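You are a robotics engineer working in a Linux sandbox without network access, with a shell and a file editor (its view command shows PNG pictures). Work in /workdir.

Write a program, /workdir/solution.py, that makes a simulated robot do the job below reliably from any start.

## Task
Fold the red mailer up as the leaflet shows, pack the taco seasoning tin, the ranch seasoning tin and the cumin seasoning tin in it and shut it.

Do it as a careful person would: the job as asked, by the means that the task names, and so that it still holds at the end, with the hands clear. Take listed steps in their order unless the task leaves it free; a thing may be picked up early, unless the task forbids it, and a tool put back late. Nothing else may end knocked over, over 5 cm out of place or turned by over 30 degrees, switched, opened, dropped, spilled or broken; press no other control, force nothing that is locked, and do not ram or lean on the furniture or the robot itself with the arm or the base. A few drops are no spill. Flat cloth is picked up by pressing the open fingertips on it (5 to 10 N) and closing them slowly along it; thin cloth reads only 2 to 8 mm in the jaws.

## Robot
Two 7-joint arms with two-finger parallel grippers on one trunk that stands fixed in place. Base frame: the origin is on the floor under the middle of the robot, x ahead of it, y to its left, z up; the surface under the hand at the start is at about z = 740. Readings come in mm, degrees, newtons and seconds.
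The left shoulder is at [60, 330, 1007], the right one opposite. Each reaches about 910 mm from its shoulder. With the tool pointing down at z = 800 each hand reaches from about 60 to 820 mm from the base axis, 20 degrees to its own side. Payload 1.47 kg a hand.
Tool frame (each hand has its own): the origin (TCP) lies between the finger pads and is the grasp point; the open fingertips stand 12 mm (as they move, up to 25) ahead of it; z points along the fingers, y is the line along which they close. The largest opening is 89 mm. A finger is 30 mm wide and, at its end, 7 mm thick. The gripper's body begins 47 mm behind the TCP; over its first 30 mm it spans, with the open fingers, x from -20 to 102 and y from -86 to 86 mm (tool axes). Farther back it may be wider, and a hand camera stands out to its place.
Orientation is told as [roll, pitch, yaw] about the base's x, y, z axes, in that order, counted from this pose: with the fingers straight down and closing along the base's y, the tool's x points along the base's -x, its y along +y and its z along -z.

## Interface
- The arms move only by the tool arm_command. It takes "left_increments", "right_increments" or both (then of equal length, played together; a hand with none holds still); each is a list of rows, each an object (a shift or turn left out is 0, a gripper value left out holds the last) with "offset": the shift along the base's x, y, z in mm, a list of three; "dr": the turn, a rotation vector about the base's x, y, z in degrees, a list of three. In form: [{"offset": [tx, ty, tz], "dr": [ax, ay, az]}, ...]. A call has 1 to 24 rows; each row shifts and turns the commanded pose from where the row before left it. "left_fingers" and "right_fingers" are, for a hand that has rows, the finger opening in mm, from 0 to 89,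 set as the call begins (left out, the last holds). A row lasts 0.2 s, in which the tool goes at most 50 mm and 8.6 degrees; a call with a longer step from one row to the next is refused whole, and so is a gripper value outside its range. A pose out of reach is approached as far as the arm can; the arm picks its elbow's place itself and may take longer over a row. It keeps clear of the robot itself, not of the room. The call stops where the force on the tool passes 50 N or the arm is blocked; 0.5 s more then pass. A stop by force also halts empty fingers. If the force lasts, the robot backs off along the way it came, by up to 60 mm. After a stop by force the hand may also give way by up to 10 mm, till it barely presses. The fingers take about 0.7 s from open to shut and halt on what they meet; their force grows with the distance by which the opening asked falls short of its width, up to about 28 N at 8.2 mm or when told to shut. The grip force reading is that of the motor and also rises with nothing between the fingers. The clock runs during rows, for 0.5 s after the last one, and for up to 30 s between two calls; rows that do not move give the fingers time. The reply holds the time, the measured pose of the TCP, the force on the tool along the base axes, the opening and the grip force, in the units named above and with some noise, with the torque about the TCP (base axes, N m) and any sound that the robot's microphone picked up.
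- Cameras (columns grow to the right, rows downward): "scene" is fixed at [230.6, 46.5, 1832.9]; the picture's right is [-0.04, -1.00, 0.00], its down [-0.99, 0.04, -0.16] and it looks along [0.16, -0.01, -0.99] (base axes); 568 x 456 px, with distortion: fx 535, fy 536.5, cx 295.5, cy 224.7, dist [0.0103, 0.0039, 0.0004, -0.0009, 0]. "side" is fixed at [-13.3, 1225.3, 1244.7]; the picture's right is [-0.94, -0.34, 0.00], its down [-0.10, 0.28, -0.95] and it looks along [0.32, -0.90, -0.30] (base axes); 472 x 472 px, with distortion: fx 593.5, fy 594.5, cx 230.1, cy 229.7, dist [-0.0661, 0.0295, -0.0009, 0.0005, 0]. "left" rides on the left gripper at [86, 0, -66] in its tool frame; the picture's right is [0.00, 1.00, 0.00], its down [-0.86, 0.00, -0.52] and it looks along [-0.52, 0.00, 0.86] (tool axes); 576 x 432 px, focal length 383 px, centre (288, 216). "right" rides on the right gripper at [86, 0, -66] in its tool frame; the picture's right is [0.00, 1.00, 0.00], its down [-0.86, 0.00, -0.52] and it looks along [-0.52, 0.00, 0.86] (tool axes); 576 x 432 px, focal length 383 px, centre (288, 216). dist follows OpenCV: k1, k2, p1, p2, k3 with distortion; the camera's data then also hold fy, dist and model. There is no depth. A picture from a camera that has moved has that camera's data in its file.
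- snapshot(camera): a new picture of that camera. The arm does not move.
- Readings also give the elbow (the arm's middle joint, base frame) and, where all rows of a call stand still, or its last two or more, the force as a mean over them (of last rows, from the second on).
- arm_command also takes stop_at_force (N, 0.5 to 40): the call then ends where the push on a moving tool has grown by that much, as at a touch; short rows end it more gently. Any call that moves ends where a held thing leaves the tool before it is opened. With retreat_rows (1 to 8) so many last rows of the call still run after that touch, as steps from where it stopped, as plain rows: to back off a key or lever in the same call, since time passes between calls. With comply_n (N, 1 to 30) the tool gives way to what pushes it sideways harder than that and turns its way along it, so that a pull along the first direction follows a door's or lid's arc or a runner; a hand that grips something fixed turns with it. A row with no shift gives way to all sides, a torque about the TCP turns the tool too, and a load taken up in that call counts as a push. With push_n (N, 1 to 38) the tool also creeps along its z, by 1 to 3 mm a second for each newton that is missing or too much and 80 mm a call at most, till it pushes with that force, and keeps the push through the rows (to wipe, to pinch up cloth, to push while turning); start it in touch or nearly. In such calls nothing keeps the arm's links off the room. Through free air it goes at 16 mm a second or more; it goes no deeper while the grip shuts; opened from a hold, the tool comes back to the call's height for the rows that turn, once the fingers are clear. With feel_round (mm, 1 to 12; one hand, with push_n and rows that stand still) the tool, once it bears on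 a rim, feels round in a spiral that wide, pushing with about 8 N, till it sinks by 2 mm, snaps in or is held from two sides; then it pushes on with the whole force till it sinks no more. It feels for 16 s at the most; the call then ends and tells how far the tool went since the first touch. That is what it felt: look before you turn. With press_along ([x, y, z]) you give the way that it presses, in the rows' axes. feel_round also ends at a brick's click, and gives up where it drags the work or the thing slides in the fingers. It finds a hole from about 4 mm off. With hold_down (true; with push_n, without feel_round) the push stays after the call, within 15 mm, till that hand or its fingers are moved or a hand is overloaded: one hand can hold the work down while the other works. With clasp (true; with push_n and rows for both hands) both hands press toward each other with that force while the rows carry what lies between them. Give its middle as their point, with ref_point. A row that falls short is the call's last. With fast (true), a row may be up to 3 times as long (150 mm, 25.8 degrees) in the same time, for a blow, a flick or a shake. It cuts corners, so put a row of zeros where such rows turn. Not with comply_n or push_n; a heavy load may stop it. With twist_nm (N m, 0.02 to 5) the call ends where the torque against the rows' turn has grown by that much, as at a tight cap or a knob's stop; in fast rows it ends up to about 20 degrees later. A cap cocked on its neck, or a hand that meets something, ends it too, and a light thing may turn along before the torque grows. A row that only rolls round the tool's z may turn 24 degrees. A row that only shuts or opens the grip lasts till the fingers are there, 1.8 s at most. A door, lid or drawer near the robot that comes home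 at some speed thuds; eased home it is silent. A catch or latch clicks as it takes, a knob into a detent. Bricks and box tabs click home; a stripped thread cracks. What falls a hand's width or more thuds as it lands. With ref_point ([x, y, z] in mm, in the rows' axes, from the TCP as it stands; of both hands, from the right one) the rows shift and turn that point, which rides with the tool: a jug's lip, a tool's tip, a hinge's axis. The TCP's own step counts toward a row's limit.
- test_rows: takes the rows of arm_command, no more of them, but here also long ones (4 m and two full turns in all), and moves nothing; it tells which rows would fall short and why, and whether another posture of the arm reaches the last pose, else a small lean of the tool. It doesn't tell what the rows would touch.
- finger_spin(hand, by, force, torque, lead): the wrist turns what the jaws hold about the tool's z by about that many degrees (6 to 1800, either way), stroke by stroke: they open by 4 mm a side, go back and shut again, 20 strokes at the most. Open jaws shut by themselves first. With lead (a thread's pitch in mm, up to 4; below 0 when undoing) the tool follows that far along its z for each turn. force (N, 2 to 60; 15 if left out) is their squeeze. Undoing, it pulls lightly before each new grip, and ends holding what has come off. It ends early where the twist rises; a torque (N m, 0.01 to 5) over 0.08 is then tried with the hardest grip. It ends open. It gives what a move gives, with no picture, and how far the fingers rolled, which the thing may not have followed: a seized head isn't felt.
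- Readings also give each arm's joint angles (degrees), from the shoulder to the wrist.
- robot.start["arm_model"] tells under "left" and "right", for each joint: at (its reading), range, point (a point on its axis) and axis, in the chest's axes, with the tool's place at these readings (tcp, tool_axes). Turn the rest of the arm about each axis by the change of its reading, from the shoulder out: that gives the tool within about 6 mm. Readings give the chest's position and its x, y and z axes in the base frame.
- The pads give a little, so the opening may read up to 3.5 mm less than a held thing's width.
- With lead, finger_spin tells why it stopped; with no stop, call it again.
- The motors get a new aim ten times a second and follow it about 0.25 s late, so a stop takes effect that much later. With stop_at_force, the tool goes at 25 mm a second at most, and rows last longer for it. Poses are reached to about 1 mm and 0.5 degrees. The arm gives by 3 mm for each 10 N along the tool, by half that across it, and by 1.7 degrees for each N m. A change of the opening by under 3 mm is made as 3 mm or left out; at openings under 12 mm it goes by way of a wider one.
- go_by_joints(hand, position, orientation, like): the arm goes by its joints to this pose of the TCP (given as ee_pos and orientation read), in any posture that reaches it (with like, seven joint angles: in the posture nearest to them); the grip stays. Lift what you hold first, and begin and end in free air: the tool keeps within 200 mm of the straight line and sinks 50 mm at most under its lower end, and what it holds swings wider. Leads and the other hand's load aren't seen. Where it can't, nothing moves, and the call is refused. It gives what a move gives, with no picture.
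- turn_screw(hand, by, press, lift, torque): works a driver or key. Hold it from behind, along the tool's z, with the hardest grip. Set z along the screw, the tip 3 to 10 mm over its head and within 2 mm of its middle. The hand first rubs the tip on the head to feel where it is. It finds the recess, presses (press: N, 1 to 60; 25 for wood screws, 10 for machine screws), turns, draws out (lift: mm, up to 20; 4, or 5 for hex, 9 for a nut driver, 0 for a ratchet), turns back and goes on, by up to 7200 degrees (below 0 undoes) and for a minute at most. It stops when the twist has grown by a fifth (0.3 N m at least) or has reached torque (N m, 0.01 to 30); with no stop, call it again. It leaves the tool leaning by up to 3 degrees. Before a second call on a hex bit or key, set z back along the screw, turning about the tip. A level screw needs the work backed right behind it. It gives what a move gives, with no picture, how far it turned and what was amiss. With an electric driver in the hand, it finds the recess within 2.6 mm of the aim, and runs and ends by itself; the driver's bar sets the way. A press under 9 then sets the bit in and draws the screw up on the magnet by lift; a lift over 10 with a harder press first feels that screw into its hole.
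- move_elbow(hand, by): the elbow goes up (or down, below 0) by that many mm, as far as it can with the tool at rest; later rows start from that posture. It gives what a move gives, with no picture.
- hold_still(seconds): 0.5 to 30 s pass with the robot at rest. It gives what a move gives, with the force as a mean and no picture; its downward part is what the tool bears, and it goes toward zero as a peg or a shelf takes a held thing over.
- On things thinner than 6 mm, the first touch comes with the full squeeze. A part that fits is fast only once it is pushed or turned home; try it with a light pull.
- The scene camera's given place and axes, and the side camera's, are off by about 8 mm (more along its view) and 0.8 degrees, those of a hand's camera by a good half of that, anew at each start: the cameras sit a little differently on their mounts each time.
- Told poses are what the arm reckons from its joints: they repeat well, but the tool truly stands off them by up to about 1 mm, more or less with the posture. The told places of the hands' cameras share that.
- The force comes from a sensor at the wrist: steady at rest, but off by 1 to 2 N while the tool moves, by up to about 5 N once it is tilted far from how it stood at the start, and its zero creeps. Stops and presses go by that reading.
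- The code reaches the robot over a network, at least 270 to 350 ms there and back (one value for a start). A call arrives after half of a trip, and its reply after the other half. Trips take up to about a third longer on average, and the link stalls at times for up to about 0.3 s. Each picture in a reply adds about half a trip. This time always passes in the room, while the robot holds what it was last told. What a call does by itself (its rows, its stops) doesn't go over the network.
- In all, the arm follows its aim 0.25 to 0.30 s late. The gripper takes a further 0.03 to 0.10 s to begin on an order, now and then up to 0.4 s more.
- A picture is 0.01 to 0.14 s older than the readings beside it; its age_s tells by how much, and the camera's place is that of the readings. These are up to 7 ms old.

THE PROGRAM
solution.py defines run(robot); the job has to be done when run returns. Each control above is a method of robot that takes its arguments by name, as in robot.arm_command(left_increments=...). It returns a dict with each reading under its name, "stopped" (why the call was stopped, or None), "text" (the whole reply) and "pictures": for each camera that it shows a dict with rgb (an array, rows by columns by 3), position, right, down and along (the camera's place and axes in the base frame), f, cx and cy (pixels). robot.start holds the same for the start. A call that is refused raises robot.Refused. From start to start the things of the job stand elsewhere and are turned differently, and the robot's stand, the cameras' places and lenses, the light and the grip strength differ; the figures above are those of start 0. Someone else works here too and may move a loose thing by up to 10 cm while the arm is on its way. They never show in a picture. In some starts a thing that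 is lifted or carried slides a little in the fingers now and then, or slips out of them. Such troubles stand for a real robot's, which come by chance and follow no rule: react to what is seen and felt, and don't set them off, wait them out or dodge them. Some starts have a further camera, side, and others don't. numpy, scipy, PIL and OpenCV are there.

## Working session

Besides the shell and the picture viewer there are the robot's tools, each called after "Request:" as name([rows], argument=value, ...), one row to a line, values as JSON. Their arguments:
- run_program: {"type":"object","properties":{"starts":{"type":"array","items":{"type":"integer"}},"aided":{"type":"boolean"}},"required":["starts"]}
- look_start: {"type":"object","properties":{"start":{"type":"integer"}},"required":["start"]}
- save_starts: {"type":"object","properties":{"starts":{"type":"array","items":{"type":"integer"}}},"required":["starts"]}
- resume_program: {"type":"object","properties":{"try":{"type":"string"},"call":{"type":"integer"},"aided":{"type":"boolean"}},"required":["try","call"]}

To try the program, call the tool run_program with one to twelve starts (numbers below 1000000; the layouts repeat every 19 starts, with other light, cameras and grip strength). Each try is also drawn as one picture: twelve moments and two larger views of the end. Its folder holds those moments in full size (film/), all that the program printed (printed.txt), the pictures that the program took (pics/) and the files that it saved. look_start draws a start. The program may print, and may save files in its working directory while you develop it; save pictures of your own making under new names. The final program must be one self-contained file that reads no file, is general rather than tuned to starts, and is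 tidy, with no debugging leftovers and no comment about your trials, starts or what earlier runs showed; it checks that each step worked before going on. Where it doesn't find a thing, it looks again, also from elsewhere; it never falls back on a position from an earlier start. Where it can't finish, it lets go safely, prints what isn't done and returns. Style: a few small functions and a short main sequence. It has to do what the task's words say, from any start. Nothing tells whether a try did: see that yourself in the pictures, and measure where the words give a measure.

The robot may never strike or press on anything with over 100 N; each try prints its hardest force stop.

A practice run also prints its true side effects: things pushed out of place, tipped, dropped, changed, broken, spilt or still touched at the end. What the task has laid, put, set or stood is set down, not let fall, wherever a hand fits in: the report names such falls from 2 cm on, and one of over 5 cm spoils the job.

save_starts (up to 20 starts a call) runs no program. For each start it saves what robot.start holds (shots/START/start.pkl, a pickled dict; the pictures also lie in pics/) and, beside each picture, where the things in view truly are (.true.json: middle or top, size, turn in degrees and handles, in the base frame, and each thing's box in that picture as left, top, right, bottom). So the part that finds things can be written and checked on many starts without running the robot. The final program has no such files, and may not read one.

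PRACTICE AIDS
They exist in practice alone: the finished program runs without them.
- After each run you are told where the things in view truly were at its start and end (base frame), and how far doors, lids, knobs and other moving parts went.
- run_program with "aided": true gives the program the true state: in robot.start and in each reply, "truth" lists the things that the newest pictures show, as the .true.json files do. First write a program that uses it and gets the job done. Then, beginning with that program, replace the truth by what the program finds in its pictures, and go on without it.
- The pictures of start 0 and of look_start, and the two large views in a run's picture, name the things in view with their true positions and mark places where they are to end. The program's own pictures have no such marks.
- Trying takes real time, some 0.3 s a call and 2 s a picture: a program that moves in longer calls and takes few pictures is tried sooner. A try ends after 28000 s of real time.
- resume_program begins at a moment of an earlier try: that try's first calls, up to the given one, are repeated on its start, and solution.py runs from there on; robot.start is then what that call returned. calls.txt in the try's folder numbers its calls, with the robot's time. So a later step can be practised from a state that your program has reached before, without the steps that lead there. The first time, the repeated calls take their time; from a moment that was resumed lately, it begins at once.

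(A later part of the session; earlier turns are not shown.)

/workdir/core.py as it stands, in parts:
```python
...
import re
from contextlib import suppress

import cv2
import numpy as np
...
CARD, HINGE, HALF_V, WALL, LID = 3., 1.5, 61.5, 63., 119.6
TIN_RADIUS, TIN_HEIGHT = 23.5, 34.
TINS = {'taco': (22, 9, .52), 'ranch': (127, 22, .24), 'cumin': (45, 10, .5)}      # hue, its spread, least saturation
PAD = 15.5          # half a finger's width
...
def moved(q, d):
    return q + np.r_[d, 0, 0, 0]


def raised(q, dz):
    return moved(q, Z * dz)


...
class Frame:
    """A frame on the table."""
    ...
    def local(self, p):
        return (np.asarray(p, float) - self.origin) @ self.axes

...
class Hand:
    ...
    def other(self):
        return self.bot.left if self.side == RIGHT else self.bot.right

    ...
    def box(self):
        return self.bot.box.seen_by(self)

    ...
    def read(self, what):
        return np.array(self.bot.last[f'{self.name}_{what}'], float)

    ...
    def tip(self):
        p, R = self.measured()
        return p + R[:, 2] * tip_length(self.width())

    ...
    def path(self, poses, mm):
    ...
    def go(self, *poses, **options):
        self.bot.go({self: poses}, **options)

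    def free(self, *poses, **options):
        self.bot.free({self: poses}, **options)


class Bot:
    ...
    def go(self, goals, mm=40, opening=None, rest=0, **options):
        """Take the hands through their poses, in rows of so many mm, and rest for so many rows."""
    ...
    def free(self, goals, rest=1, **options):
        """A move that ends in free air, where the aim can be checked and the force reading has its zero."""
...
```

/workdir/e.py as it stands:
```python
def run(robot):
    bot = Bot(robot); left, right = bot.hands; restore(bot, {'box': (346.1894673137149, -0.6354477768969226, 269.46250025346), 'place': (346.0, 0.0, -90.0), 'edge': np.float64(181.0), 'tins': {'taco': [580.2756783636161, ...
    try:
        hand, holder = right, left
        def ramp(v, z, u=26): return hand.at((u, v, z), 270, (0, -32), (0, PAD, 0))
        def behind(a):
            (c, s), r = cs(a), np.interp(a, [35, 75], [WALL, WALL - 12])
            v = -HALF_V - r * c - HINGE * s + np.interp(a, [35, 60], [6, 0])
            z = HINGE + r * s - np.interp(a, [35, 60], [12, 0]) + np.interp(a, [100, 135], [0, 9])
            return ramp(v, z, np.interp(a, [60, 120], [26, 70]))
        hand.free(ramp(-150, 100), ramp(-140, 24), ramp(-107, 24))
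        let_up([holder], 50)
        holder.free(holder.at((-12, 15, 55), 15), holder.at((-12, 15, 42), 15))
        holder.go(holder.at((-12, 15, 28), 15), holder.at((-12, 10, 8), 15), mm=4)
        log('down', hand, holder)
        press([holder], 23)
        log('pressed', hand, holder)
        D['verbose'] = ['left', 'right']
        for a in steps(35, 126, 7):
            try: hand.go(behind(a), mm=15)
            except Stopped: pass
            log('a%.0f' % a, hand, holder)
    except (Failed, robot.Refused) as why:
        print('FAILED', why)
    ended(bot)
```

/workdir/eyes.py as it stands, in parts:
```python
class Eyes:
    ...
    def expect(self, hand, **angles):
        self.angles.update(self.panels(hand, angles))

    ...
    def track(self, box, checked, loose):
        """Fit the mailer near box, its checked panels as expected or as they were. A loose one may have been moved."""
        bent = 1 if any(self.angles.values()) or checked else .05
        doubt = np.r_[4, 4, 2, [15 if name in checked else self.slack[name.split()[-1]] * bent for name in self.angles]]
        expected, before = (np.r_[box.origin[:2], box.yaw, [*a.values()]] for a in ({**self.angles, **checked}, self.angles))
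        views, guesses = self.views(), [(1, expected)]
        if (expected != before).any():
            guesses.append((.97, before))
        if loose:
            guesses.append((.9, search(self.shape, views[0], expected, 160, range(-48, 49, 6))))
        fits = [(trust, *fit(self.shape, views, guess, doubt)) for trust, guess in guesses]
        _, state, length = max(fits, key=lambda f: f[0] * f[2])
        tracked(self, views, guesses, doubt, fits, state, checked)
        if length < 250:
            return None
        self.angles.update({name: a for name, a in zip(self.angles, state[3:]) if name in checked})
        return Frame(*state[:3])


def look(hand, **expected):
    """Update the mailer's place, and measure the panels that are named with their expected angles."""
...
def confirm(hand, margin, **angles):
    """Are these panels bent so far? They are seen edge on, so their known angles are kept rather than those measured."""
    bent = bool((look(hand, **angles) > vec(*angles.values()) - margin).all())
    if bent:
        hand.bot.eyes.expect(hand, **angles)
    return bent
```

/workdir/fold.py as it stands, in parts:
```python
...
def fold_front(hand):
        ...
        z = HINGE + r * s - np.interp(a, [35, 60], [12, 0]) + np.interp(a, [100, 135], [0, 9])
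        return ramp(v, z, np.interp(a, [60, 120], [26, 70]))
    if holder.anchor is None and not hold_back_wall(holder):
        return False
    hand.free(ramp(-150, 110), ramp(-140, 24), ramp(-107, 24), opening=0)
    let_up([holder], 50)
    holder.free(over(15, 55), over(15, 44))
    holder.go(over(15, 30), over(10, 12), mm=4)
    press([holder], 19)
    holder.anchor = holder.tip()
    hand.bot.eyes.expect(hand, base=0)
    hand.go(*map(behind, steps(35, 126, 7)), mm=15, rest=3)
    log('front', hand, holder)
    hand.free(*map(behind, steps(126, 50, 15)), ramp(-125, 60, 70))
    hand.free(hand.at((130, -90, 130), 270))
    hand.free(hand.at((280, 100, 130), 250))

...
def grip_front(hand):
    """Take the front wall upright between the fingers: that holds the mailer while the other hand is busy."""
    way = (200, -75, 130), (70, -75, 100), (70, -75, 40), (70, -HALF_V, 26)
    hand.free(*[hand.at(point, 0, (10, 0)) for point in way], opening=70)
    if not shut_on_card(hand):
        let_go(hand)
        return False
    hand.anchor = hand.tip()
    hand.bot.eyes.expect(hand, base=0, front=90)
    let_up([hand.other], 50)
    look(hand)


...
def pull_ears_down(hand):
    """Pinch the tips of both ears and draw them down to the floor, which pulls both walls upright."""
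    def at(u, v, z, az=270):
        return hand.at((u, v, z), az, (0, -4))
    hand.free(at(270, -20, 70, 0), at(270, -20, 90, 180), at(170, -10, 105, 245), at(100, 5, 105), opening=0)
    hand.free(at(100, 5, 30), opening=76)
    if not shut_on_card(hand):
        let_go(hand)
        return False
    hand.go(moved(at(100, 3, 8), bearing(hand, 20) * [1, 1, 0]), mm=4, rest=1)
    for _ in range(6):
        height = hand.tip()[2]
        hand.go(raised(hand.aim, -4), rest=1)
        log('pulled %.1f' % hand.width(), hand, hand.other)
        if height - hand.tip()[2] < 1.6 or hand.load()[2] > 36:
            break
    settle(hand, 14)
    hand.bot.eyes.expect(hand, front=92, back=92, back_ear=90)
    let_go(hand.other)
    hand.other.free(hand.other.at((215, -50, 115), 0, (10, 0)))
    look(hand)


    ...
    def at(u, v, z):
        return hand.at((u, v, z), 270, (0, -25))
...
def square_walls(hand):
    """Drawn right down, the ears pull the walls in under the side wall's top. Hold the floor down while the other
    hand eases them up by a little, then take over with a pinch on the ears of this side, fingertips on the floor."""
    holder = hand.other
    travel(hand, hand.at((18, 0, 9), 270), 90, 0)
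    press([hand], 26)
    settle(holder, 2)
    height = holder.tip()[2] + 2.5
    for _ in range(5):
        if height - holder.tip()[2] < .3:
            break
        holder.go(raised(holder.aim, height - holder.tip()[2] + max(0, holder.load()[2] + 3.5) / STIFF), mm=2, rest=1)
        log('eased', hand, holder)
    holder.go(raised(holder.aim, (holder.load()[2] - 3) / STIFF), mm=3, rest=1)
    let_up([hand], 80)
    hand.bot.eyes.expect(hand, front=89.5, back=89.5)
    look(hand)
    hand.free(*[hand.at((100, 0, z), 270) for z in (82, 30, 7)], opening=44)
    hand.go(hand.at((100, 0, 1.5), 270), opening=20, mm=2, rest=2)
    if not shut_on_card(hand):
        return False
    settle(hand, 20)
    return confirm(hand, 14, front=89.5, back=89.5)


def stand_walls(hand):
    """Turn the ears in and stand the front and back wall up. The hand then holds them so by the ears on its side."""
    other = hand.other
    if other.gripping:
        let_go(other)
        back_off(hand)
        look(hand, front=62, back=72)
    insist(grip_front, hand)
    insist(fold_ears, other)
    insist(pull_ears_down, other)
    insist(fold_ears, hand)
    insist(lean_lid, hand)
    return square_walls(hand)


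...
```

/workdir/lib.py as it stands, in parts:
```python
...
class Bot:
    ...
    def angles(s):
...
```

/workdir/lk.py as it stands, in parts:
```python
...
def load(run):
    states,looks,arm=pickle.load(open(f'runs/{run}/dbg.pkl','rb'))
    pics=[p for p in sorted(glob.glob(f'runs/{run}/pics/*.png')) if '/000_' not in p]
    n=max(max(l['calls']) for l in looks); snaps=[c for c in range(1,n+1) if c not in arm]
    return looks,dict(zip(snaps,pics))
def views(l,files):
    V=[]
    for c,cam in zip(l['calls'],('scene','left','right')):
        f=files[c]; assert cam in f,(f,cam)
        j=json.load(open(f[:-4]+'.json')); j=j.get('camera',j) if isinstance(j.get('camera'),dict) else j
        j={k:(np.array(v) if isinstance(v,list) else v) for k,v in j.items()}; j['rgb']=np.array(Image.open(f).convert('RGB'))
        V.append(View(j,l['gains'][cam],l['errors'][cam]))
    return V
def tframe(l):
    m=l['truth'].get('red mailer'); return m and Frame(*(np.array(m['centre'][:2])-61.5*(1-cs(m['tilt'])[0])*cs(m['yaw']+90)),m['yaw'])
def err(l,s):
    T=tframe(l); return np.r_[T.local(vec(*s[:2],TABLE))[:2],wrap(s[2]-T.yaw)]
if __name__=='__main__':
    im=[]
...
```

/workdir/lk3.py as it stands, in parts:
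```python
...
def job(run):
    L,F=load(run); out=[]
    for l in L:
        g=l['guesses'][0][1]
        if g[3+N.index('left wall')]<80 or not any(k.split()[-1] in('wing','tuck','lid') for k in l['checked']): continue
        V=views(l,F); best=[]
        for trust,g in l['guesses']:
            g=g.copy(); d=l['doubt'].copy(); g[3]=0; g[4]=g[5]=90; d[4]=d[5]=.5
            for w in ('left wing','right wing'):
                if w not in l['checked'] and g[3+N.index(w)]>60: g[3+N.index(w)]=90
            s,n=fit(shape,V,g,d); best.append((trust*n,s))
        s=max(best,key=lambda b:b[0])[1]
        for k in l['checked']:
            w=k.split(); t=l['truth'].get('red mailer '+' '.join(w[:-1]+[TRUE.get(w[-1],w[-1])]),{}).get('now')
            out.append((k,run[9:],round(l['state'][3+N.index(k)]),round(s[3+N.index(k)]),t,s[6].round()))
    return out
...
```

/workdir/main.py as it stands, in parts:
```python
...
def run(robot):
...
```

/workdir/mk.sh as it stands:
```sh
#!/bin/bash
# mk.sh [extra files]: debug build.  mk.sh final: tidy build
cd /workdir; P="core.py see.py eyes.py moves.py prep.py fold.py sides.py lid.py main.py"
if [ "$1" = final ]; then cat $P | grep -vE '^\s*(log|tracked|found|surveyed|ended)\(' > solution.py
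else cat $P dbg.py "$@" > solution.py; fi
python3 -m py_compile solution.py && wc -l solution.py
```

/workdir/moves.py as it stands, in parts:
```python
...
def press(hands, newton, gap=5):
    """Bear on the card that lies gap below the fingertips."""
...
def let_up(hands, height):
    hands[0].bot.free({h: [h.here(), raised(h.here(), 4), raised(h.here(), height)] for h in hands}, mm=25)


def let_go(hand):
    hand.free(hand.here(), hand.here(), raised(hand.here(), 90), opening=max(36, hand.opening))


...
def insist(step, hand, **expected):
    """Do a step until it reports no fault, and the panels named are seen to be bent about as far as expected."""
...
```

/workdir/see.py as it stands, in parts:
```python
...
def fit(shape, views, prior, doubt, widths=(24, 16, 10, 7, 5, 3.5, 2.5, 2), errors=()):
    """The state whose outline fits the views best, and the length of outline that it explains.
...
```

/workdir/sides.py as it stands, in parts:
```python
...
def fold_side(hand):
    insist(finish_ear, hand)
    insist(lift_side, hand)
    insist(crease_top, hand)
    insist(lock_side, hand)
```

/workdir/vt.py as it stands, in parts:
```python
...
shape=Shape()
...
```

```bash
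cd /workdir; cat > lk4.py <<'E'
from lk import *
from multiprocessing import Pool
N=shape.names; F_,B_=3+N.index('front'),3+N.index('back')
def job(run):
    L,F=load(run); out=[]
    for l in L:
        g=l['guesses'][0][1]
        if g[3+N.index('left wall')]>10 or g[3+N.index('right wall')]>10: continue
        kind='pull' if g[F_]==92 and not l['checked'] else 'sq' if 'front' in l['checked'] and g[F_]==89.5 else None
        if not kind: continue
        V=views(l,F); r=[]
        for f,b in ((g[F_],g[B_]),(g[F_],74),(64,g[B_])):
            h=g.copy(); d=l['doubt'].copy(); h[F_],h[B_]=f,b; d[F_]=d[B_]=15
            s,n=fit(shape,V,h,d); r.append('%3.0f,%3.0f:%4.0f'%(s[F_],s[B_],n))
        t=lambda k:l['truth'].get('red mailer '+k,{}).get('now')
        out.append(f"{kind} {run[:3]}_{run[9:]:2} {' | '.join(r)} true {t('front wall')} {t('back wall')}")
    return out
if __name__=='__main__':
    R=sum(Pool(2).map(job,[os.path.basename(p) for p in sorted(glob.glob('runs/051_*'))]),[])
    print('\n'.join(sorted(R)))
E
time python3 lk4.py
```

```text
pull 051_19  95, 93:1276 |  95, 67: 986 |  81, 93:1196 true 92.2 92.2
pull 051_20  95, 93:1430 |  95, 84:1100 |  84, 93:1334 true 92.0 92.1
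pull 051_21  95, 94:1607 |  95, 80:1207 |  83, 94:1468 true 92.2 92.2
pull 051_24  95, 93:1532 |  95, 63:1232 |  95, 93:1532 true 92.2 92.2
pull 051_25  95, 93:1225 |  95, 93:1225 |  68, 93:1014 true 92.0 91.7
pull 051_26  95, 93:1235 |  95, 93:1235 |  74, 93:1087 true 92.2 92.2
pull 051_32  95, 94:1146 |  95, 93:1146 |  95, 94:1146 true 92.2 92.2
pull 051_33  95, 81:1553 |  95, 81:1553 |  95, 81:1553 true 91.8 80.8
pull 051_34  95, 93:1496 |  95, 93:1496 |  95, 93:1496 true 92.1 92.1
pull 051_35  96, 93:1313 |  96, 93:1071 |  85, 93:1201 true 92.2 92.2
pull 051_36  94, 94:1395 |  94, 93:1395 |  94, 94:1396 true 92.0 92.2
pull 051_37  95, 93:1284 |  95, 74: 990 |  95, 93:1284 true 92.0 92.2
sq 051_19  93, 91:1031 |  92, 76: 734 |  64, 91: 695 true None 90.7
sq 051_20  93, 88:1221 |  94, 77: 863 |  84, 88:1213 true None 89.0
sq 051_21  95, 89:1365 |  95, 82:1012 |  83, 89:1353 true None 88.1
sq 051_24  82, 88:1148 |  76, 77: 753 |  64, 88: 990 true None 88.9
sq 051_25  90, 88:1359 |  90, 88:1359 |  75, 88:1162 true None 88.0
sq 051_26  90, 90:1178 |  90, 79: 819 |  64, 90: 971 true None 89.7
sq 051_32  90, 88:1324 |  90, 88:1324 |  90, 88:1324 true None None
sq 051_33  85, 85:1063 |  85, 82: 776 |  63, 85: 910 true 88.9 None
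sq 051_34  89, 89:1357 |  89, 89:1131 |  89, 89:1357 true None 88.6
sq 051_35 104, 89:1399 | 104, 77: 951 |  76, 89:1348 true None 88.6
sq 051_36  90, 89:1170 |  90, 74:1037 |  90, 89:1170 true None 89.3
sq 051_37 101, 88:1033 | 100, 77: 661 |  64, 87: 816 true None 88.2
real	0m3.864s
user	0m7.050s
sys	0m0.203s
```

```bash
cd /workdir; cat > lk5.py <<'E'
from lk import *
from multiprocessing import Pool
from itertools import product
N=shape.names
def job(run):
    L,F=load(run); out=[]; n=0
    for l in L:
        if len(l['checked'])<2 or len(l['guesses'])<2 or l['guesses'][1][0]!=.97: continue
        e,b=l['guesses'][0][1],l['guesses'][1][1]; idx=np.flatnonzero(e!=b)
        if len(idx)<2: continue
        V=views(l,F); fits=[(t,*fit(shape,V,g,l['doubt'])) for t,g in l['guesses']]; old=max(fits,key=lambda f:f[0]*f[2]); n+=1
        for ch in product((0,1),repeat=len(idx)):
            if 0<sum(ch)<len(idx):
                g=e.copy(); j=idx[np.array(ch,bool)]; g[j]=b[j]; fits.append((.97,*fit(shape,V,g,l['doubt'])))
        new=max(fits,key=lambda f:f[0]*f[2])
        if new is not old: out.append(f"{run} {l['calls'][-1]} {[N[i-3] for i in idx]} {old[1][idx].round()} {old[2]:.0f} -> {new[1][idx].round()} {new[2]:.0f}")
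    return out+[f'{run} n={n}']*0
if __name__=='__main__':
    R=sum(Pool(2).map(job,[os.path.basename(p) for p in sorted(glob.glob('runs/05[01]_*'))]),[])
    print('\n'.join(sorted(R)))
E
time python3 lk5.py; grep -n "confirm(\|look(" *.py | grep -E "^(fold|sides|lid|prep|main|moves)\.py" | cut -c1-170
```

```text
fold.py:102:    look(hand)
fold.py:152:    look(hand)
fold.py:163:    return bool(look(hand, lid=-12) < -4)
fold.py:182:    look(hand)
fold.py:188:    return confirm(hand, 14, front=89.5, back=89.5)
fold.py:197:        look(hand, front=62, back=72)
lid.py:20:    lid, = look(hand, lid=eyes.angles['lid'])
lid.py:28:    look(hand)
lid.py:40:    return confirm(hand, 20, wing=90)
lid.py:103:    return bool(look(hand, lid=90, tuck=90)[0] > 82)
moves.py:90:    look(hand)
moves.py:122:            worked = (look(hand, **expected) > vec(*expected.values()) - 13).all()
moves.py:124:            look(hand)
prep.py:95:    look(hand)
prep.py:192:    look(bot.right)
prep.py:203:    look(bot.right)
sides.py:16:    look(hand)
sides.py:30:    lifted = look(hand, flap=21) > 9
sides.py:138:    look(hand)multiprocessing.pool.RemoteTraceback: 
"""
Traceback (most recent call last):
  File "/workdir/lk5.py", line 14, in job
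    g=e.copy(); j=idx[np.array(ch,bool)]; g[j]=b[j]; fits.append((.97,*fit(shape,V,g,l['doubt'])))
                                                                       ~~~^^^^^^^^^^^^^^^^^^^^^^
  File "<string>", line 444, in fit
  File "<string>", line 423, in match
IndexError: index 0 is out of bounds for axis 0 with size 0
"""

The above exception was the direct cause of the following exception:

Traceback (most recent call last):
  File "/workdir/lk5.py", line 19, in <module>
    R=sum(Pool(2).map(job,[os.path.basename(p) for p in sorted(glob.glob('runs/05[01]_*'))]),[])
          ~~~~~~~~~~~^^^^^^^^^^^^^^^^^^^^^^^^^^^^^^^^^^^^^^^^^^^^^^^^^^^^^^^^^^^^^^^^^^^^^^^
IndexError: index 0 is out of bounds for axis 0 with size 0

real	0m9.286s
user	0m15.961s
sys	0m0.224s
```

```bash
cd /workdir; cat see.py
```

```text
# ---------------------------------------------------------------- the mailer's shape

def rect(u0, u1, v0, v1):
    return [(u0, v0), (u1, v0), (u1, v1), (u0, v1)]


def mirrored(half):
    return half + [(-u, v) for u, v in half[::-1]]


def cut_blank():
    """Each panel of the flat blank: its parent, a point of its crease, the way it points and its convex pieces."""
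    panels = {'base': (None, (0, HALF_V), (0, -1), [rect(-103.3, 103.3, -HALF_V, HALF_V)]),
              'front': ('base', (0, -HALF_V), (0, -1), [rect(-100, 100, -113, -HALF_V), rect(-100, -11, -124, -113), rect(11, 100, -124, -113)]),
              'back': ('base', (0, HALF_V), (0, 1), [rect(-100, 100, HALF_V, 124.8)]),
              'lid': ('back', (0, 124.4), (0, 1), [rect(-93, 93, 124.4, 245)]),
              'tuck': ('lid', (0, 244), (0, 1), [mirrored([(87.3, 244), (87.3, 283), (84, 292.3), (78, 298.2), (68, 301.6)])])}
    ear = [(100, 64.5), (154, 64.5), (157.2, 68), (157.2, 106.6), (131.8, 120.6), (100, 122.5)]
    wing = [(92, 128), (105.5, 132.3), (118.4, 141.2), (130.6, 155), (146.2, 179.5), (146.2, 219.6), (92, 238.4)]
    for side, name in NAME.items():
        for part, parent, u, pieces in (('front ear', 'front', 100, [[(u, -v) for u, v in ear]]), ('back ear', 'back', 100, [ear]),
                                        ('wing', 'lid', 92, [wing]), ('wall', 'base', 103.3, [rect(103.3, 167.3, -62.8, 62.8)]),
                                        ('top', name + ' wall', 166.4, [rect(166.4, 173.1, -58.7, 58.7)]),
                                        ('flap', name + ' top', 173.1, [[(173.1, -58.5), (234.7, -55.5), (234.7, 55.5), (173.1, 58.5)]])):
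            panels[f'{name} {part}'] = parent, (u * side, 0), (side, 0), [np.array(piece) * (side, 1) for piece in pieces]
    return panels


class Shape:
    """The mailer as hinged panels. Its state is x, y, yaw and then each panel's angle."""

    def __init__(self):
        self.panels = cut_blank()
        self.names = list(self.panels)
        self.moves = np.eye(len(self.names), dtype=bool)
        self.pieces, edges = [], []
        for k, (parent, _, _, pieces) in enumerate(self.panels.values()):
            if parent:
                self.moves[k] |= self.moves[self.names.index(parent)]
            for piece in pieces:
                corners = np.c_[piece, np.zeros(len(piece))]
                self.pieces.append((k, ConvexHull(np.r_[corners, corners + Z * CARD]).equations.round(6)))
                for a, b in zip(corners, np.roll(corners, 1, 0)):
                    n = int(norm(b - a) // 4) + 1
                    points = a + np.outer(np.arange(n) + .5, b - a) / n
                    edges += [np.r_[k, p + Z * z, unit(b - a), p + Z * (z - HINGE) - corners.mean(0)] for p in points for z in (0, CARD)]
        self.pieces = [(k, np.unique(planes, axis=0)) for k, planes in self.pieces]
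        edges = np.array(edges)
        self.owner, self.edges = edges[:, 0].astype(int), edges[:, 1:].reshape(-1, 3, 3)

    def place(self, state):
        self.origin = vec(*state[:2], TABLE)
        frames, self.creases = {None: (turn(Z, state[2]), self.origin)}, []
        for (name, (parent, point, way, _)), angle in zip(self.panels.items(), state[3:]):
            (R, t), point, axis = frames[parent], vec(*point, HINGE), vec(way[1], -way[0], 0)
            folded = R @ turn(axis, angle)
            frames[name] = folded, t + (R - folded) @ point
            self.creases.append((R @ point + t, R @ axis))
        self.R, self.t = (np.array([frames[name][i] for name in self.names]) for i in (0, 1))
        return self

    def covers(self, eye, rays):
        hit = np.zeros(len(rays), bool)
        for k, planes in self.pieces:
            normals = planes[:, :3] @ self.R[k].T
            rate = normals @ rays.T + 1e-12
            reach = (normals @ (self.t[k] - eye) - planes[:, 3])[:, None] / rate
            hit |= np.where(rate < 0, reach, 0).max(0) < np.where(rate > 0, reach, np.inf).min(0)
        return hit

    def outline(self, eye):
        """The points of the outline as seen from eye, their outward normals and their panels."""
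        points, along, out = np.einsum('nij,nkj->kni', self.R[self.owner], self.edges)
        points = points + self.t[self.owner]
        normals = units(np.cross(points - eye, along))
        normals *= np.sign((normals * out).sum(1))[:, None]
        free = ~self.covers(eye, points + .1 * normals - eye)
        return points[free], normals[free], self.owner[free]

    def slopes(self, points, normals, owner):
        """How far these points move along their normals for a unit of each part of the state."""
        swing = [np.cross(points - point, normals) @ axis for point, axis in [(self.origin, Z)] + self.creases]
        return np.c_[normals[:, :2], np.radians(swing).T * np.c_[np.ones(len(owner)), self.moves[owner]]]


# ---------------------------------------------------------------- pictures

class View:
    """A picture, its colours balanced, with its camera. The camera's errors are shared by all its views."""

    def __init__(self, picture, gain, error):
        self.picture, self.error = picture, error
        self.rgb = cv2.GaussianBlur(np.asarray(picture['rgb'], np.float32) * gain, (0, 0), .7)
        self.K = np.array([[picture['f'], 0, picture['cx']], [0, picture.get('fy', picture['f']), picture['cy']], [0, 0, 1.]])
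        self.dist = np.array(picture.get('dist', np.zeros(5)), float)
        self.told = np.array([picture[k] for k in ('right', 'down', 'along')], float).T
        self.hsv = cv2.cvtColor(self.rgb + 4, cv2.COLOR_RGB2HSV)
        self.red = self.coloured(-2, 13, .35)
        self.trace()

    def coloured(self, hue, spread, saturation):
        return (np.abs(wrap(self.hsv[..., 0] - hue)) < spread) & (self.hsv[..., 1] > saturation)

    def eye(self):
        return self.picture['position'] + self.told @ self.error[:3]

    def axes(self):
        return self.told @ Rotation.from_rotvec(self.error[3:], degrees=True).as_matrix()

    def sights(self, pixels):
        flat = cv2.undistortPoints(np.reshape(pixels, (-1, 1, 2)).astype(float), self.K, self.dist)[:, 0]
        return units(np.c_[flat, np.ones(len(flat))])

    def on_plane(self, pixels, z):
        rays = self.sights(pixels) @ self.axes().T
        return self.eye() + rays * (TABLE + z - self.eye()[2]) / rays[:, 2:]

    def pixels(self, points):
        p = (points - self.eye()) @ self.axes()
        x, y = np.moveaxis(np.clip(p[..., :2] / np.maximum(p[..., 2:], 1), -2, 2), -1, 0)
        (k1, k2, p1, p2, _), r = self.dist, x * x + y * y
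        bent = 1 + r * (k1 + r * k2) + 2 * (p1 * y + p2 * x)
        return np.stack([x * bent + p2 * r, y * bent + p1 * r], -1) * self.K.diagonal()[:2] + self.K[:2, 2]

    def trace(self):
        """Find the outline of all that is red, to a fraction of a pixel."""
        outlines, _ = cv2.findContours(self.red.astype(np.uint8), cv2.RETR_EXTERNAL, cv2.CHAIN_APPROX_NONE)
        at = np.concatenate([np.full((1, 2), -9.)] + [o[::2, 0] for o in outlines if len(o) > 30])
        pale = self.rgb @ np.float32([-.3, 1, 0])
        normal = units(np.stack([sample(cv2.Sobel(pale, -1, *d, ksize=5), at[None])[0] for d in ((1, 0), (0, 1))], 1))
        for _ in range(3):
            across = sample(pale, at[:, None] + np.linspace(-3, 3, 13)[:, None] * normal[:, None])
            inside, outside = across[:, :2].mean(1), across[:, -2:].mean(1)
            share = np.clip((outside - across.T) / np.maximum(outside - inside, 1), 0, 1).mean(0)
            at = at + (share[:, None] - .5) * 6.5 * normal
        good = (outside > 2 * np.maximum(inside, 12)) & (at > 3).all(1) & (at < np.array(self.red.shape[::-1]) - 4).all(1)
        rays = self.sights(at)
        self.rays, self.normals = rays[good], units(self.sights(at + normal) - rays)[good]


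def sample(image, pixels, outside=0):
    return cv2.remap(image, pixels.astype(np.float32), None, cv2.INTER_LINEAR, borderValue=(outside,) * 3)


def white_balance(picture):
    rgb = np.asarray(picture['rgb'], np.float32).reshape(-1, 3) + 1
    grey = np.median(rgb[(rgb.min(1) > .65 * rgb.max(1)) & (rgb.max(1) < 250)], 0)
    return grey.mean() / grey


def ground(x, y, z=0):
    return np.stack(np.broadcast_arrays(np.asarray(x)[:, None], y, TABLE + z), -1)


def match(view, shape, width):
    """Pair the picture's outline with the shape's: the pairs' gaps in mm, their weights and slopes."""
    eye, axes = view.eye(), view.axes()
    points, normals, owner = shape.outline(eye)
    rays, bend = view.rays @ axes.T, 2 * width / norm(shape.origin - eye)
    _, k = cKDTree(np.c_[units(points - eye), normals * bend]).query(np.c_[rays, view.normals @ axes.T * bend])
    points, normals, owner = points[k], normals[k], owner[k]
    depth = norm(points - eye, axis=1)
    pixel, miss = depth / view.K[0, 0], eye + rays * depth[:, None] - points
    gaps = (miss * normals).sum(1)
    far = np.hypot(gaps, np.maximum(norm(miss, axis=1) - np.abs(gaps) - 3, 0)) / np.hypot(width, pixel)
    fits = np.maximum(1 - far ** 2, 0) ** 2 * ((view.normals @ axes.T * normals).sum(1) > .6)
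    camera = -np.c_[normals @ view.told, np.radians(np.cross(points - eye, normals) @ axes)]
    return gaps, fits * pixel * 2.2, 1 / (20 * (.25 + .1 * pixel ** 2)), shape.slopes(points, normals, owner), camera


def fit(shape, views, prior, doubt, widths=(24, 16, 10, 7, 5, 3.5, 2.5, 2), errors=()):
    """The state whose outline fits the views best, and the length of outline that it explains.
    errors lists camera errors, each with its doubt, that are to be fitted too."""
    prior = np.concatenate([prior] + [np.zeros(6)] * len(errors))
    stiff = np.concatenate([doubt] + [d for _, d in errors]) ** -2.
    n = len(doubt)
    state = np.concatenate([prior[:n]] + [e for e, _ in errors])
    for width in widths:
        shape.place(state)
        H, g, length = np.diag(stiff), stiff * (prior - state), 0
        for view in views:
            gaps, lengths, trust, slopes, camera = match(view, shape, width)
            J = np.concatenate([slopes] + [camera * (e is view.error) for e, _ in errors], 1)
            weighed = J.T * lengths * trust / max(1, width / 6) ** 2
            H, g, length = H + weighed @ J, g + weighed @ gaps, length + lengths.sum()
        state = state + np.linalg.solve(H, g)
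        for k, (error, _) in enumerate(errors):
            error[:] = state[n + 6 * k:][:6]
    return state[:n], length


def search(shape, view, state, reach, yaws, cell=5.):
    """The shift and turn of a state that lays its outline best on what is red in a view."""
    near, wide = np.arange(-340, 341, cell), np.arange(-340 - reach, 341 + reach, cell)
    red = sample(view.red.astype(np.float32), view.pixels(ground(state[0] + wide, state[1] + wide)))
    rays = ground(state[0] + near, state[1] + near).reshape(-1, 3) - view.eye()
    inside = shape.place(state).covers(view.eye(), rays).reshape(len(near), -1).astype(np.float32)
    pattern, middle = 2 * inside - cv2.dilate(inside, np.ones((13, 13))), len(near) // 2
    found = []
    for yaw in yaws:
        turned = cv2.warpAffine(pattern, cv2.getRotationMatrix2D((middle, middle), yaw, 1), pattern.shape)
        _, score, _, (j, i) = cv2.minMaxLoc(cv2.matchTemplate(red, turned, cv2.TM_CCORR))
        found.append((score, i * cell - reach, j * cell - reach, yaw))
    return np.r_[state[:3] + max(found)[1:], state[3:]]


def tin_outline(view, xy):
    rim = np.array([(*(xy + TIN_RADIUS * vec(*cs(a))), TABLE + z) for a in range(0, 360, 15) for z in (0, TIN_HEIGHT)])
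    return hull_of(view.pixels(rim))


def hull_of(pixels):
    """The middle and the area of the pixels' convex hull."""
    m = cv2.moments(cv2.convexHull(np.float32(pixels)))
    return vec(m['m10'], m['m01']) / max(m['m00'], 1), m['m00']


def spot_tin(view, name, edge):
    """How fully a view shows this tin on the table (0 to 1), and where."""
    mask = cv2.morphologyEx(view.coloured(*TINS[name]).astype(np.uint8), cv2.MORPH_CLOSE, np.ones((5, 5)))
    found = [(0, (0, 0))]
    for blob in cv2.findContours(mask, cv2.RETR_EXTERNAL, cv2.CHAIN_APPROX_NONE)[0]:
        middle, area = hull_of(blob[:, 0])
        xy = view.on_plane(middle, TIN_HEIGHT / 2)[0, :2]
        if area > 25 and edge < xy[0] < edge + 620 and abs(xy[1]) < 650:
            expected, full = tin_outline(view, xy)
            xy = 2 * xy - view.on_plane(expected, TIN_HEIGHT / 2)[0, :2]
            ratio = (area + len(blob) / 2) / max(full, 1)
            found.append((min(ratio, 1 / ratio) * (cv2.contourArea(blob) > .5 * area), tuple(xy)))
    return max(found)


def table_edge(views, limit):
    """The x of the table's near edge: the farthest line before limit along which darker turns to pale."""
    x, y, votes, seen = np.arange(150, np.clip(limit, 220, 380) + 12, 2.), np.arange(-450, 451, 6.), 0, 0
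    for view in views:
        pixels = view.pixels(ground(x, y))
        blue = np.log(sample(view.rgb, pixels, np.nan)[..., 2] + 8)
        red = cv2.dilate(sample(view.red.astype(np.float32), pixels), np.ones((9, 3)))[3:-3] > 0
        rise = np.where(red, np.nan, blue[6:] - blue[:-6])
        votes, seen = votes + (rise > .12).sum(1), seen + np.isfinite(rise).sum(1)
    share = np.convolve(votes / np.maximum(seen, 60) > .4, np.ones(4), 'same')
    if share.max() < 4:
        raise Failed("the table's edge was not found")
    return x[3:-3][share == 4].max() - 3
```

```bash
cd /workdir; mkdir -p old51; cp core.py see.py eyes.py moves.py prep.py fold.py sides.py lid.py main.py old51/; sed -i 's/hit |= np.where(rate < 0, reach, 0).max(0)/hit |= np.where(rate < 0, reach, .05).max(0)/' see.py; head -12 vt.py | cut -c1-200; ./mk.sh; time python3 lk5.py
```

```text
import json,glob,pickle,time,sys,os
import tools
exec(open('/workdir/core.py').read()+open('/workdir/see.py').read())
shape=Shape()
def truth(n):
    T={}
    for p in glob.glob(f'shots/{n}/pics/*.true.json'):
        for t in json.load(open(p))['things']: T[t['name']]=t
    return T
def draw(v,state,s=2,box=None):
    im=cv2.resize(np.asarray(v.picture['rgb'])[:,:,::-1],None,fx=s,fy=s,interpolation=cv2.INTER_CUBIC)
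    P=shape.place(state).outline(v.eye())[0]
1531 solution.py
050_start9 367 ['lid', 'tuck'] [-20.  51.] 892 -> [-19.  51.] 925
051_start21 100 ['base', 'back'] [28. 27.] 1957 -> [28. 28.] 2028
real	0m14.468s
user	0m27.565s
sys	0m0.335s
```

```bash
cd /workdir; sed -e "s/kind='pull' if .*/kind='mid' if g[F_]==89.5 and not l['checked'] and not out else None/" -e "s#runs/051_\*#runs/05[01]_*#" lk4.py > lk6.py; python3 lk6.py; grep -h -B1 "== lean_lid" runs/051_*/printed.txt | grep -oE "lid=[-0-9./]+" | tr '\n' ' '
```

```text
mid 050_0   96, 89:1285 |  96, 90:1041 |  64, 90: 946 true 88.7 88.8
mid 050_10  90, 90:1452 |  90, 90:1452 |  64, 90:1060 true 87.6 87.8
mid 050_11  84, 90:1058 |  84, 90: 812 |  64, 91: 956 true 89.1 89.0
mid 050_12  88, 88:1420 |  88, 88:1420 |  88, 88:1420 true 86.7 86.9
mid 050_14  84, 87:1130 |  84, 87:1130 |  84, 87:1130 true 89.5 89.6
mid 050_15  87, 93:1317 |  87, 77: 952 |  64, 93: 961 true 88.3 88.7
mid 050_18  96, 88:1255 |  96, 88: 889 |  64, 88: 892 true 88.1 88.1
mid 050_3   88, 90:1587 |  88, 90:1587 |  88, 90:1587 true 88.1 88.3
mid 050_4   92, 90:1329 |  92, 90:1046 |  64, 90: 934 true 88.9 88.9
mid 050_6   98, 90:1389 |  94, 89: 997 |  82, 90:1396 true 87.5 88.1
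mid 050_8   93, 89:1366 |  94, 89:1141 |  64, 89: 952 true 87.8 88.1
mid 050_9   88, 90:1451 |  88, 90:1429 |  88, 90:1451 true 88.1 88.2
mid 051_19  90, 90:1325 |  89, 90:1329 |  74, 91: 844 true 90.0 90.0
mid 051_20  86, 89:1415 |  86, 89:1104 |  85, 89:1412 true 88.4 88.6
mid 051_21 101, 90:1464 | 101, 90:1223 |  83, 90:1445 true 87.8 88.0
mid 051_24  82, 88:1199 |  82, 77: 829 |  82, 88:1188 true 88.7 88.8
mid 051_25  89, 88:1532 |  89, 88:1532 |  89, 88:1531 true 87.8 87.6
mid 051_26  91, 90:1329 |  91, 89:1134 |  90, 90:1329 true 89.4 89.5
mid 051_32 102, 88:1438 | 102, 88:1436 |  82, 89:1421 true 88.3 88.5
mid 051_33  85, 74:1038 |  63, 71: 642 |  63, 74:1060 true 88.5 69.5
mid 051_34  88, 89:1505 |  88, 89:1173 |  88, 89:1505 true 88.1 88.2
mid 051_35 100, 89:1463 |  97, 89:1264 |  64, 89: 957 true 88.1 88.4
mid 051_36  90, 89:1335 |  90, 89:1335 |  90, 89:1335 true 88.7 88.8
mid 051_37  99, 88:1291 | 102, 88:1291 |  89, 88:1293 true 87.9 88.0
lid=-13/-14.1 lid=-13/-14.2 lid=-15/-14.2 lid=-12/-14.8 lid=-14/-13.6 lid=-12/-13.9 lid=-13/-14.3 lid=-30/0.1 lid=-13/-14.0 lid=-14/-14.4 lid=-16/-14.2 lid=-13/-14.0 
```

```bash
cd /workdir; grep -B8 -A14 "^pull_ears_down:" runs/051_start25/printed.txt | cut -c1-190; for s in 20 24 36; do grep "pulled" runs/051_start$s/printed.txt | grep -oE "L\([^)]*\)F\([^)]*\)" | tr '\n' ' '; echo; done
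```

```text
169 326s == fold_ears True L(-150.9,-10.3,30.3)F(0.0,0.0,0.0) R(70.4,-62.4,25.7)F(0.3,0.1,3.9) F=90 Lbe=65 Lfe=88
   TEXT 172 left hand out of reach, approached as far as the arm can: row 1
   TEXT 174 left hand out of reach, approached as far as the arm can: row 1
175 343s shut 3.2 L(-99.8,4.7,28.9)F(-1.2,0.4,-0.1) R(70.6,-61.9,25.7)F(0.0,0.4,3.9) B=72 F=90 Lbe=90 Lfe=90
177 346s pulled 3.2 L(-98.4,3.5,13.2)F(-1.3,-2.2,20.4) R(70.6,-62.4,25.5)F(-0.6,3.4,1.3) B=86 F=92 Lbe=91 Lfe=91 lsw102/1260
178 347s pulled 3.2 L(-98.4,3.1,9.3)F(-1.4,-1.7,20.3) R(70.6,-62.5,25.5)F(-0.7,3.5,1.5) B=91 F=92 Lbe=91 Lfe=91 box(1,-2)/-0 lsw103/1258
179 349s pulled 3.2 L(-98.3,3.0,7.1)F(-3.1,-5.0,27.0) R(70.6,-62.6,25.4)F(-0.3,3.6,1.3) B=92 F=92 Lbe=91 Lfe=91 box(1,-2)/-0 lsw109/1255
   TEXT 180 stopped in row 2 (left hand): the force on the tool passed its limit at 50 N (the readings are from after the stop); the commanded pose is now the measured one
pull_ears_down: stopped in row 2 (left hand): the force on the tool passed its limit at 50 N (the readings are from after the stop); the commanded pose is now the measured one
   TEXT 182 left hand out of reach, approached as far as the arm can: row 1
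   TEXT 185 left hand out of reach, approached as far as the arm can: row 1
189   look (449.6,-4.2,272.9) by (0.5,-0.4,-0.3) len (1695) err(1.2,-0.4,-0.1)
189 370s == pull_ears_down False L(-337.2,-52.8,260.0)F(0.2,-0.6,0.3) R(69.6,-61.4,25.6)F(-0.1,0.7,0.4) B=74 F=91 Lbe=65 Lfe=88
193 385s shut 3.2 L(-100.1,5.0,30.0)F(0.5,0.1,-0.2) R(69.7,-61.3,25.7)F(0.7,0.9,0.5) B=74 F=90 Lbe=90 Lfe=90
195 389s pulled 3.2 L(-98.2,4.9,16.0)F(-1.2,-2.8,21.0) R(69.7,-61.8,25.4)F(0.2,2.6,-0.2) B=86 F=92 Lbe=91 Lfe=92 box(-0,0)/-1
196 390s pulled 3.2 L(-98.3,4.5,11.7)F(-1.1,-3.8,20.9) R(69.7,-61.8,25.4)F(0.2,2.5,-0.3) B=90 F=92 Lbe=91 Lfe=92 box(-0,0)/-1
197 391s pulled 3.2 L(-98.0,4.3,9.4)F(-2.3,-5.3,25.5) R(69.7,-61.8,25.5)F(0.2,2.5,-0.2) B=92 F=92 Lbe=92 Lfe=92 box(-0,0)/-1
198 393s pulled 3.2 L(-98.0,4.8,6.6)F(-1.7,-3.8,26.3) R(69.8,-61.9,25.5)F(0.2,2.5,-0.1) B=92 F=92 Lbe=92 Lfe=92 box(-0,0)/-1
199 394s pulled 3.2 L(-98.0,5.1,3.9)F(-2.0,-4.0,29.1) R(69.8,-61.9,25.5)F(0.4,2.4,0.0) B=92 F=92 Lbe=92 Lfe=92 box(-0,0)/-1
200 395s pulled 3.2 L(-98.0,5.1,3.7)F(-4.5,-7.5,37.8) R(69.8,-62.0,25.6)F(0.3,2.9,-0.2) B=92 F=92 Lbe=92 Lfe=92 box(1,0)/-1
201 397s settle L(-98.1,5.1,3.9)F(3.1,3.8,18.0) R(69.9,-61.7,25.6)F(0.3,1.8,0.1) B=92 F=92 Lbe=92 Lfe=92 box(-0,0)/-1
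202 398s settle L(-98.2,5.1,3.9)F(1.1,1.8,17.2) R(69.8,-61.7,25.5)F(0.2,1.8,-0.1) B=92 F=92 Lbe=92 Lfe=92 box(-0,0)/-1
203 400s settle L(-98.2,5.0,3.9)F(1.5,2.3,15.3) R(69.8,-61.7,25.5)F(0.3,1.6,-0.1) B=92 F=92 Lbe=92 Lfe=92 box(-0,0)/-1
L(-98.3,4.1,13.7)F(-0.9,-4.7,24.1) L(-98.5,4.0,9.3)F(-2.7,-4.7,23.5) L(-98.2,3.9,6.9)F(-3.9,-6.7,30.3) L(-98.0,4.4,4.1)F(-2.7,-5.5,30.9) L(-98.0,4.4,3.6)F(-5.4,-8.4,41.3) 
L(-97.4,4.6,19.9)F(-2.2,-6.1,31.9) L(-97.2,4.2,15.8)F(-2.0,-5.6,31.3) L(-97.4,3.8,11.4)F(-1.5,-5.6,31.1) L(-97.6,4.1,8.3)F(-2.7,-6.2,34.5) L(-97.2,4.6,6.5)F(-3.2,-8.1,38.9) 
L(-96.4,4.7,16.2)F(-3.1,-3.6,28.6) L(-96.5,4.5,11.6)F(-4.0,-3.9,27.6) L(-96.3,4.1,7.1)F(-3.1,-3.4,27.0) L(-96.1,4.0,5.4)F(-4.9,-5.4,34.3) L(-96.3,4.4,3.9)F(-7.0,-7.1,41.7) 
```

```bash
cd /workdir; python3 - <<'E'
def sub(f,a,b):
    s=open(f).read(); assert s.count(a)==1,(f,a,s.count(a)); open(f,'w').write(s.replace(a,b))
sub('core.py',"from contextlib import suppress\n","from contextlib import suppress\nfrom itertools import product\n")
sub('core.py',"TIN_RADIUS, TIN_HEIGHT = 23.5, 34.\n","SPRUNG = {'front': 62, 'back': 72}          # how the creased walls stand when nothing holds them\nTIN_RADIUS, TIN_HEIGHT = 23.5, 34.\n")
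sub('eyes.py','''"""Fit the mailer near box, its checked panels as expected or as they were. A loose one may have been moved."""''',
 '''"""Fit the mailer near box, each checked panel as expected or as it was. A loose mailer may have been moved."""''')
sub('eyes.py','''        expected, before = (np.r_[box.origin[:2], box.yaw, [*a.values()]] for a in ({**self.angles, **checked}, self.angles))
        views, guesses = self.views(), [(1, expected)]
        if (expected != before).any():
            guesses.append((.97, before))
''','''        choices = product(*[dict.fromkeys((checked.get(name, a), a)) for name, a in self.angles.items()])
        expected, *others = (np.r_[box.origin[:2], box.yaw, angles] for angles in choices)
        views, guesses = self.views(), [(1, expected)] + [(.97, state) for state in others]
''')
sub('fold.py',"press([holder], 19)","press([holder], 25)")
sub('fold.py','''    hand.anchor = hand.tip()
    hand.bot.eyes.expect(hand, base=0, front=90)
    let_up([hand.other], 50)
    look(hand)
''','''    hand.anchor, jaws = hand.tip(), hand.box
    hand.bot.eyes.expect(hand, base=0, front=90)
    let_up([hand.other], 50)
    look(hand)
    u = hand.box.local(hand.tip())[0]          # the grip tells the rest better than the cameras do
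    hand.bot.box = Frame(*(hand.tip() - jaws.axes @ (u, -HALF_V, 0))[:2], jaws.yaw)
''')
sub('fold.py',"hand.go(raised(hand.aim, -4), rest=1)","hand.go(raised(hand.aim, -4), mm=2, rest=1)")
sub('fold.py','''    hand.bot.eyes.expect(hand, front=92, back=92, back_ear=90)
    let_go(hand.other)
    hand.other.free(hand.other.at((215, -50, 115), 0, (10, 0)))
    look(hand)
''','''    hand.bot.eyes.expect(hand, back_ear=90, **SPRUNG)
    let_go(hand.other)
    hand.other.free(hand.other.at((215, -50, 115), 0, (10, 0)))
''')
sub('fold.py','''    hand.bot.eyes.expect(hand, front=89.5, back=89.5)
    look(hand)
''','''    hand.bot.eyes.expect(hand, front=89.5, back=SPRUNG['back'])
    if not confirm(hand, 8, back=89.5):
        return False
''')
sub('fold.py',"look(hand, front=62, back=72)","look(hand, **SPRUNG)")
sub('fold.py','''    insist(pull_ears_down, other)
''','''    insist(pull_ears_down, other)
    if not confirm(other, 6, front=92, back=92):
        return False
''')
E
./mk.sh; cat ex.py; cat mk.sh
```

```text
1536 solution.py
import pickle,sys
run_,call,body=sys.argv[1],int(sys.argv[2]),sys.stdin.read()
st=pickle.load(open(f'runs/{run_}/dbg.pkl','rb'))[0]
k=max(c for c in st if c<=call)
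open('e.py','w').write(f"\n\ndef run(robot):\n    bot = Bot(robot); left, right = bot.hands; restore(bot, {st[k]!r}); D['n'] = {call}\n    try:\n"+''.join('        '+l+'\n' for l in body.splitlines())+"    except (Failed, robot.Refused) as why:\n        print('FAILED', why)\n    ended(bot)\n")
print('state of call',k)
#!/bin/bash
# mk.sh [extra files]: debug build.  mk.sh final: tidy build
cd /workdir; P="core.py see.py eyes.py moves.py prep.py fold.py sides.py lid.py main.py"
if [ "$1" = final ]; then cat $P | grep -vE '^\s*(log|tracked|found|surveyed|ended)\(' > solution.py
else cat $P dbg.py "$@" > solution.py; fi
python3 -m py_compile solution.py && wc -l solution.py
```

```bash
cd /workdir; python3 ex.py 051_start33 145 <<'E'
left.gripping = True
bot.eyes.expect(left, **SPRUNG)
print('stands', confirm(left, 6, front=92, back=92))
look(right)
insist(stand_walls, right)
fold_side(left)
E
./mk.sh e.py
```

```text
state of call 145
1550 solution.py
```

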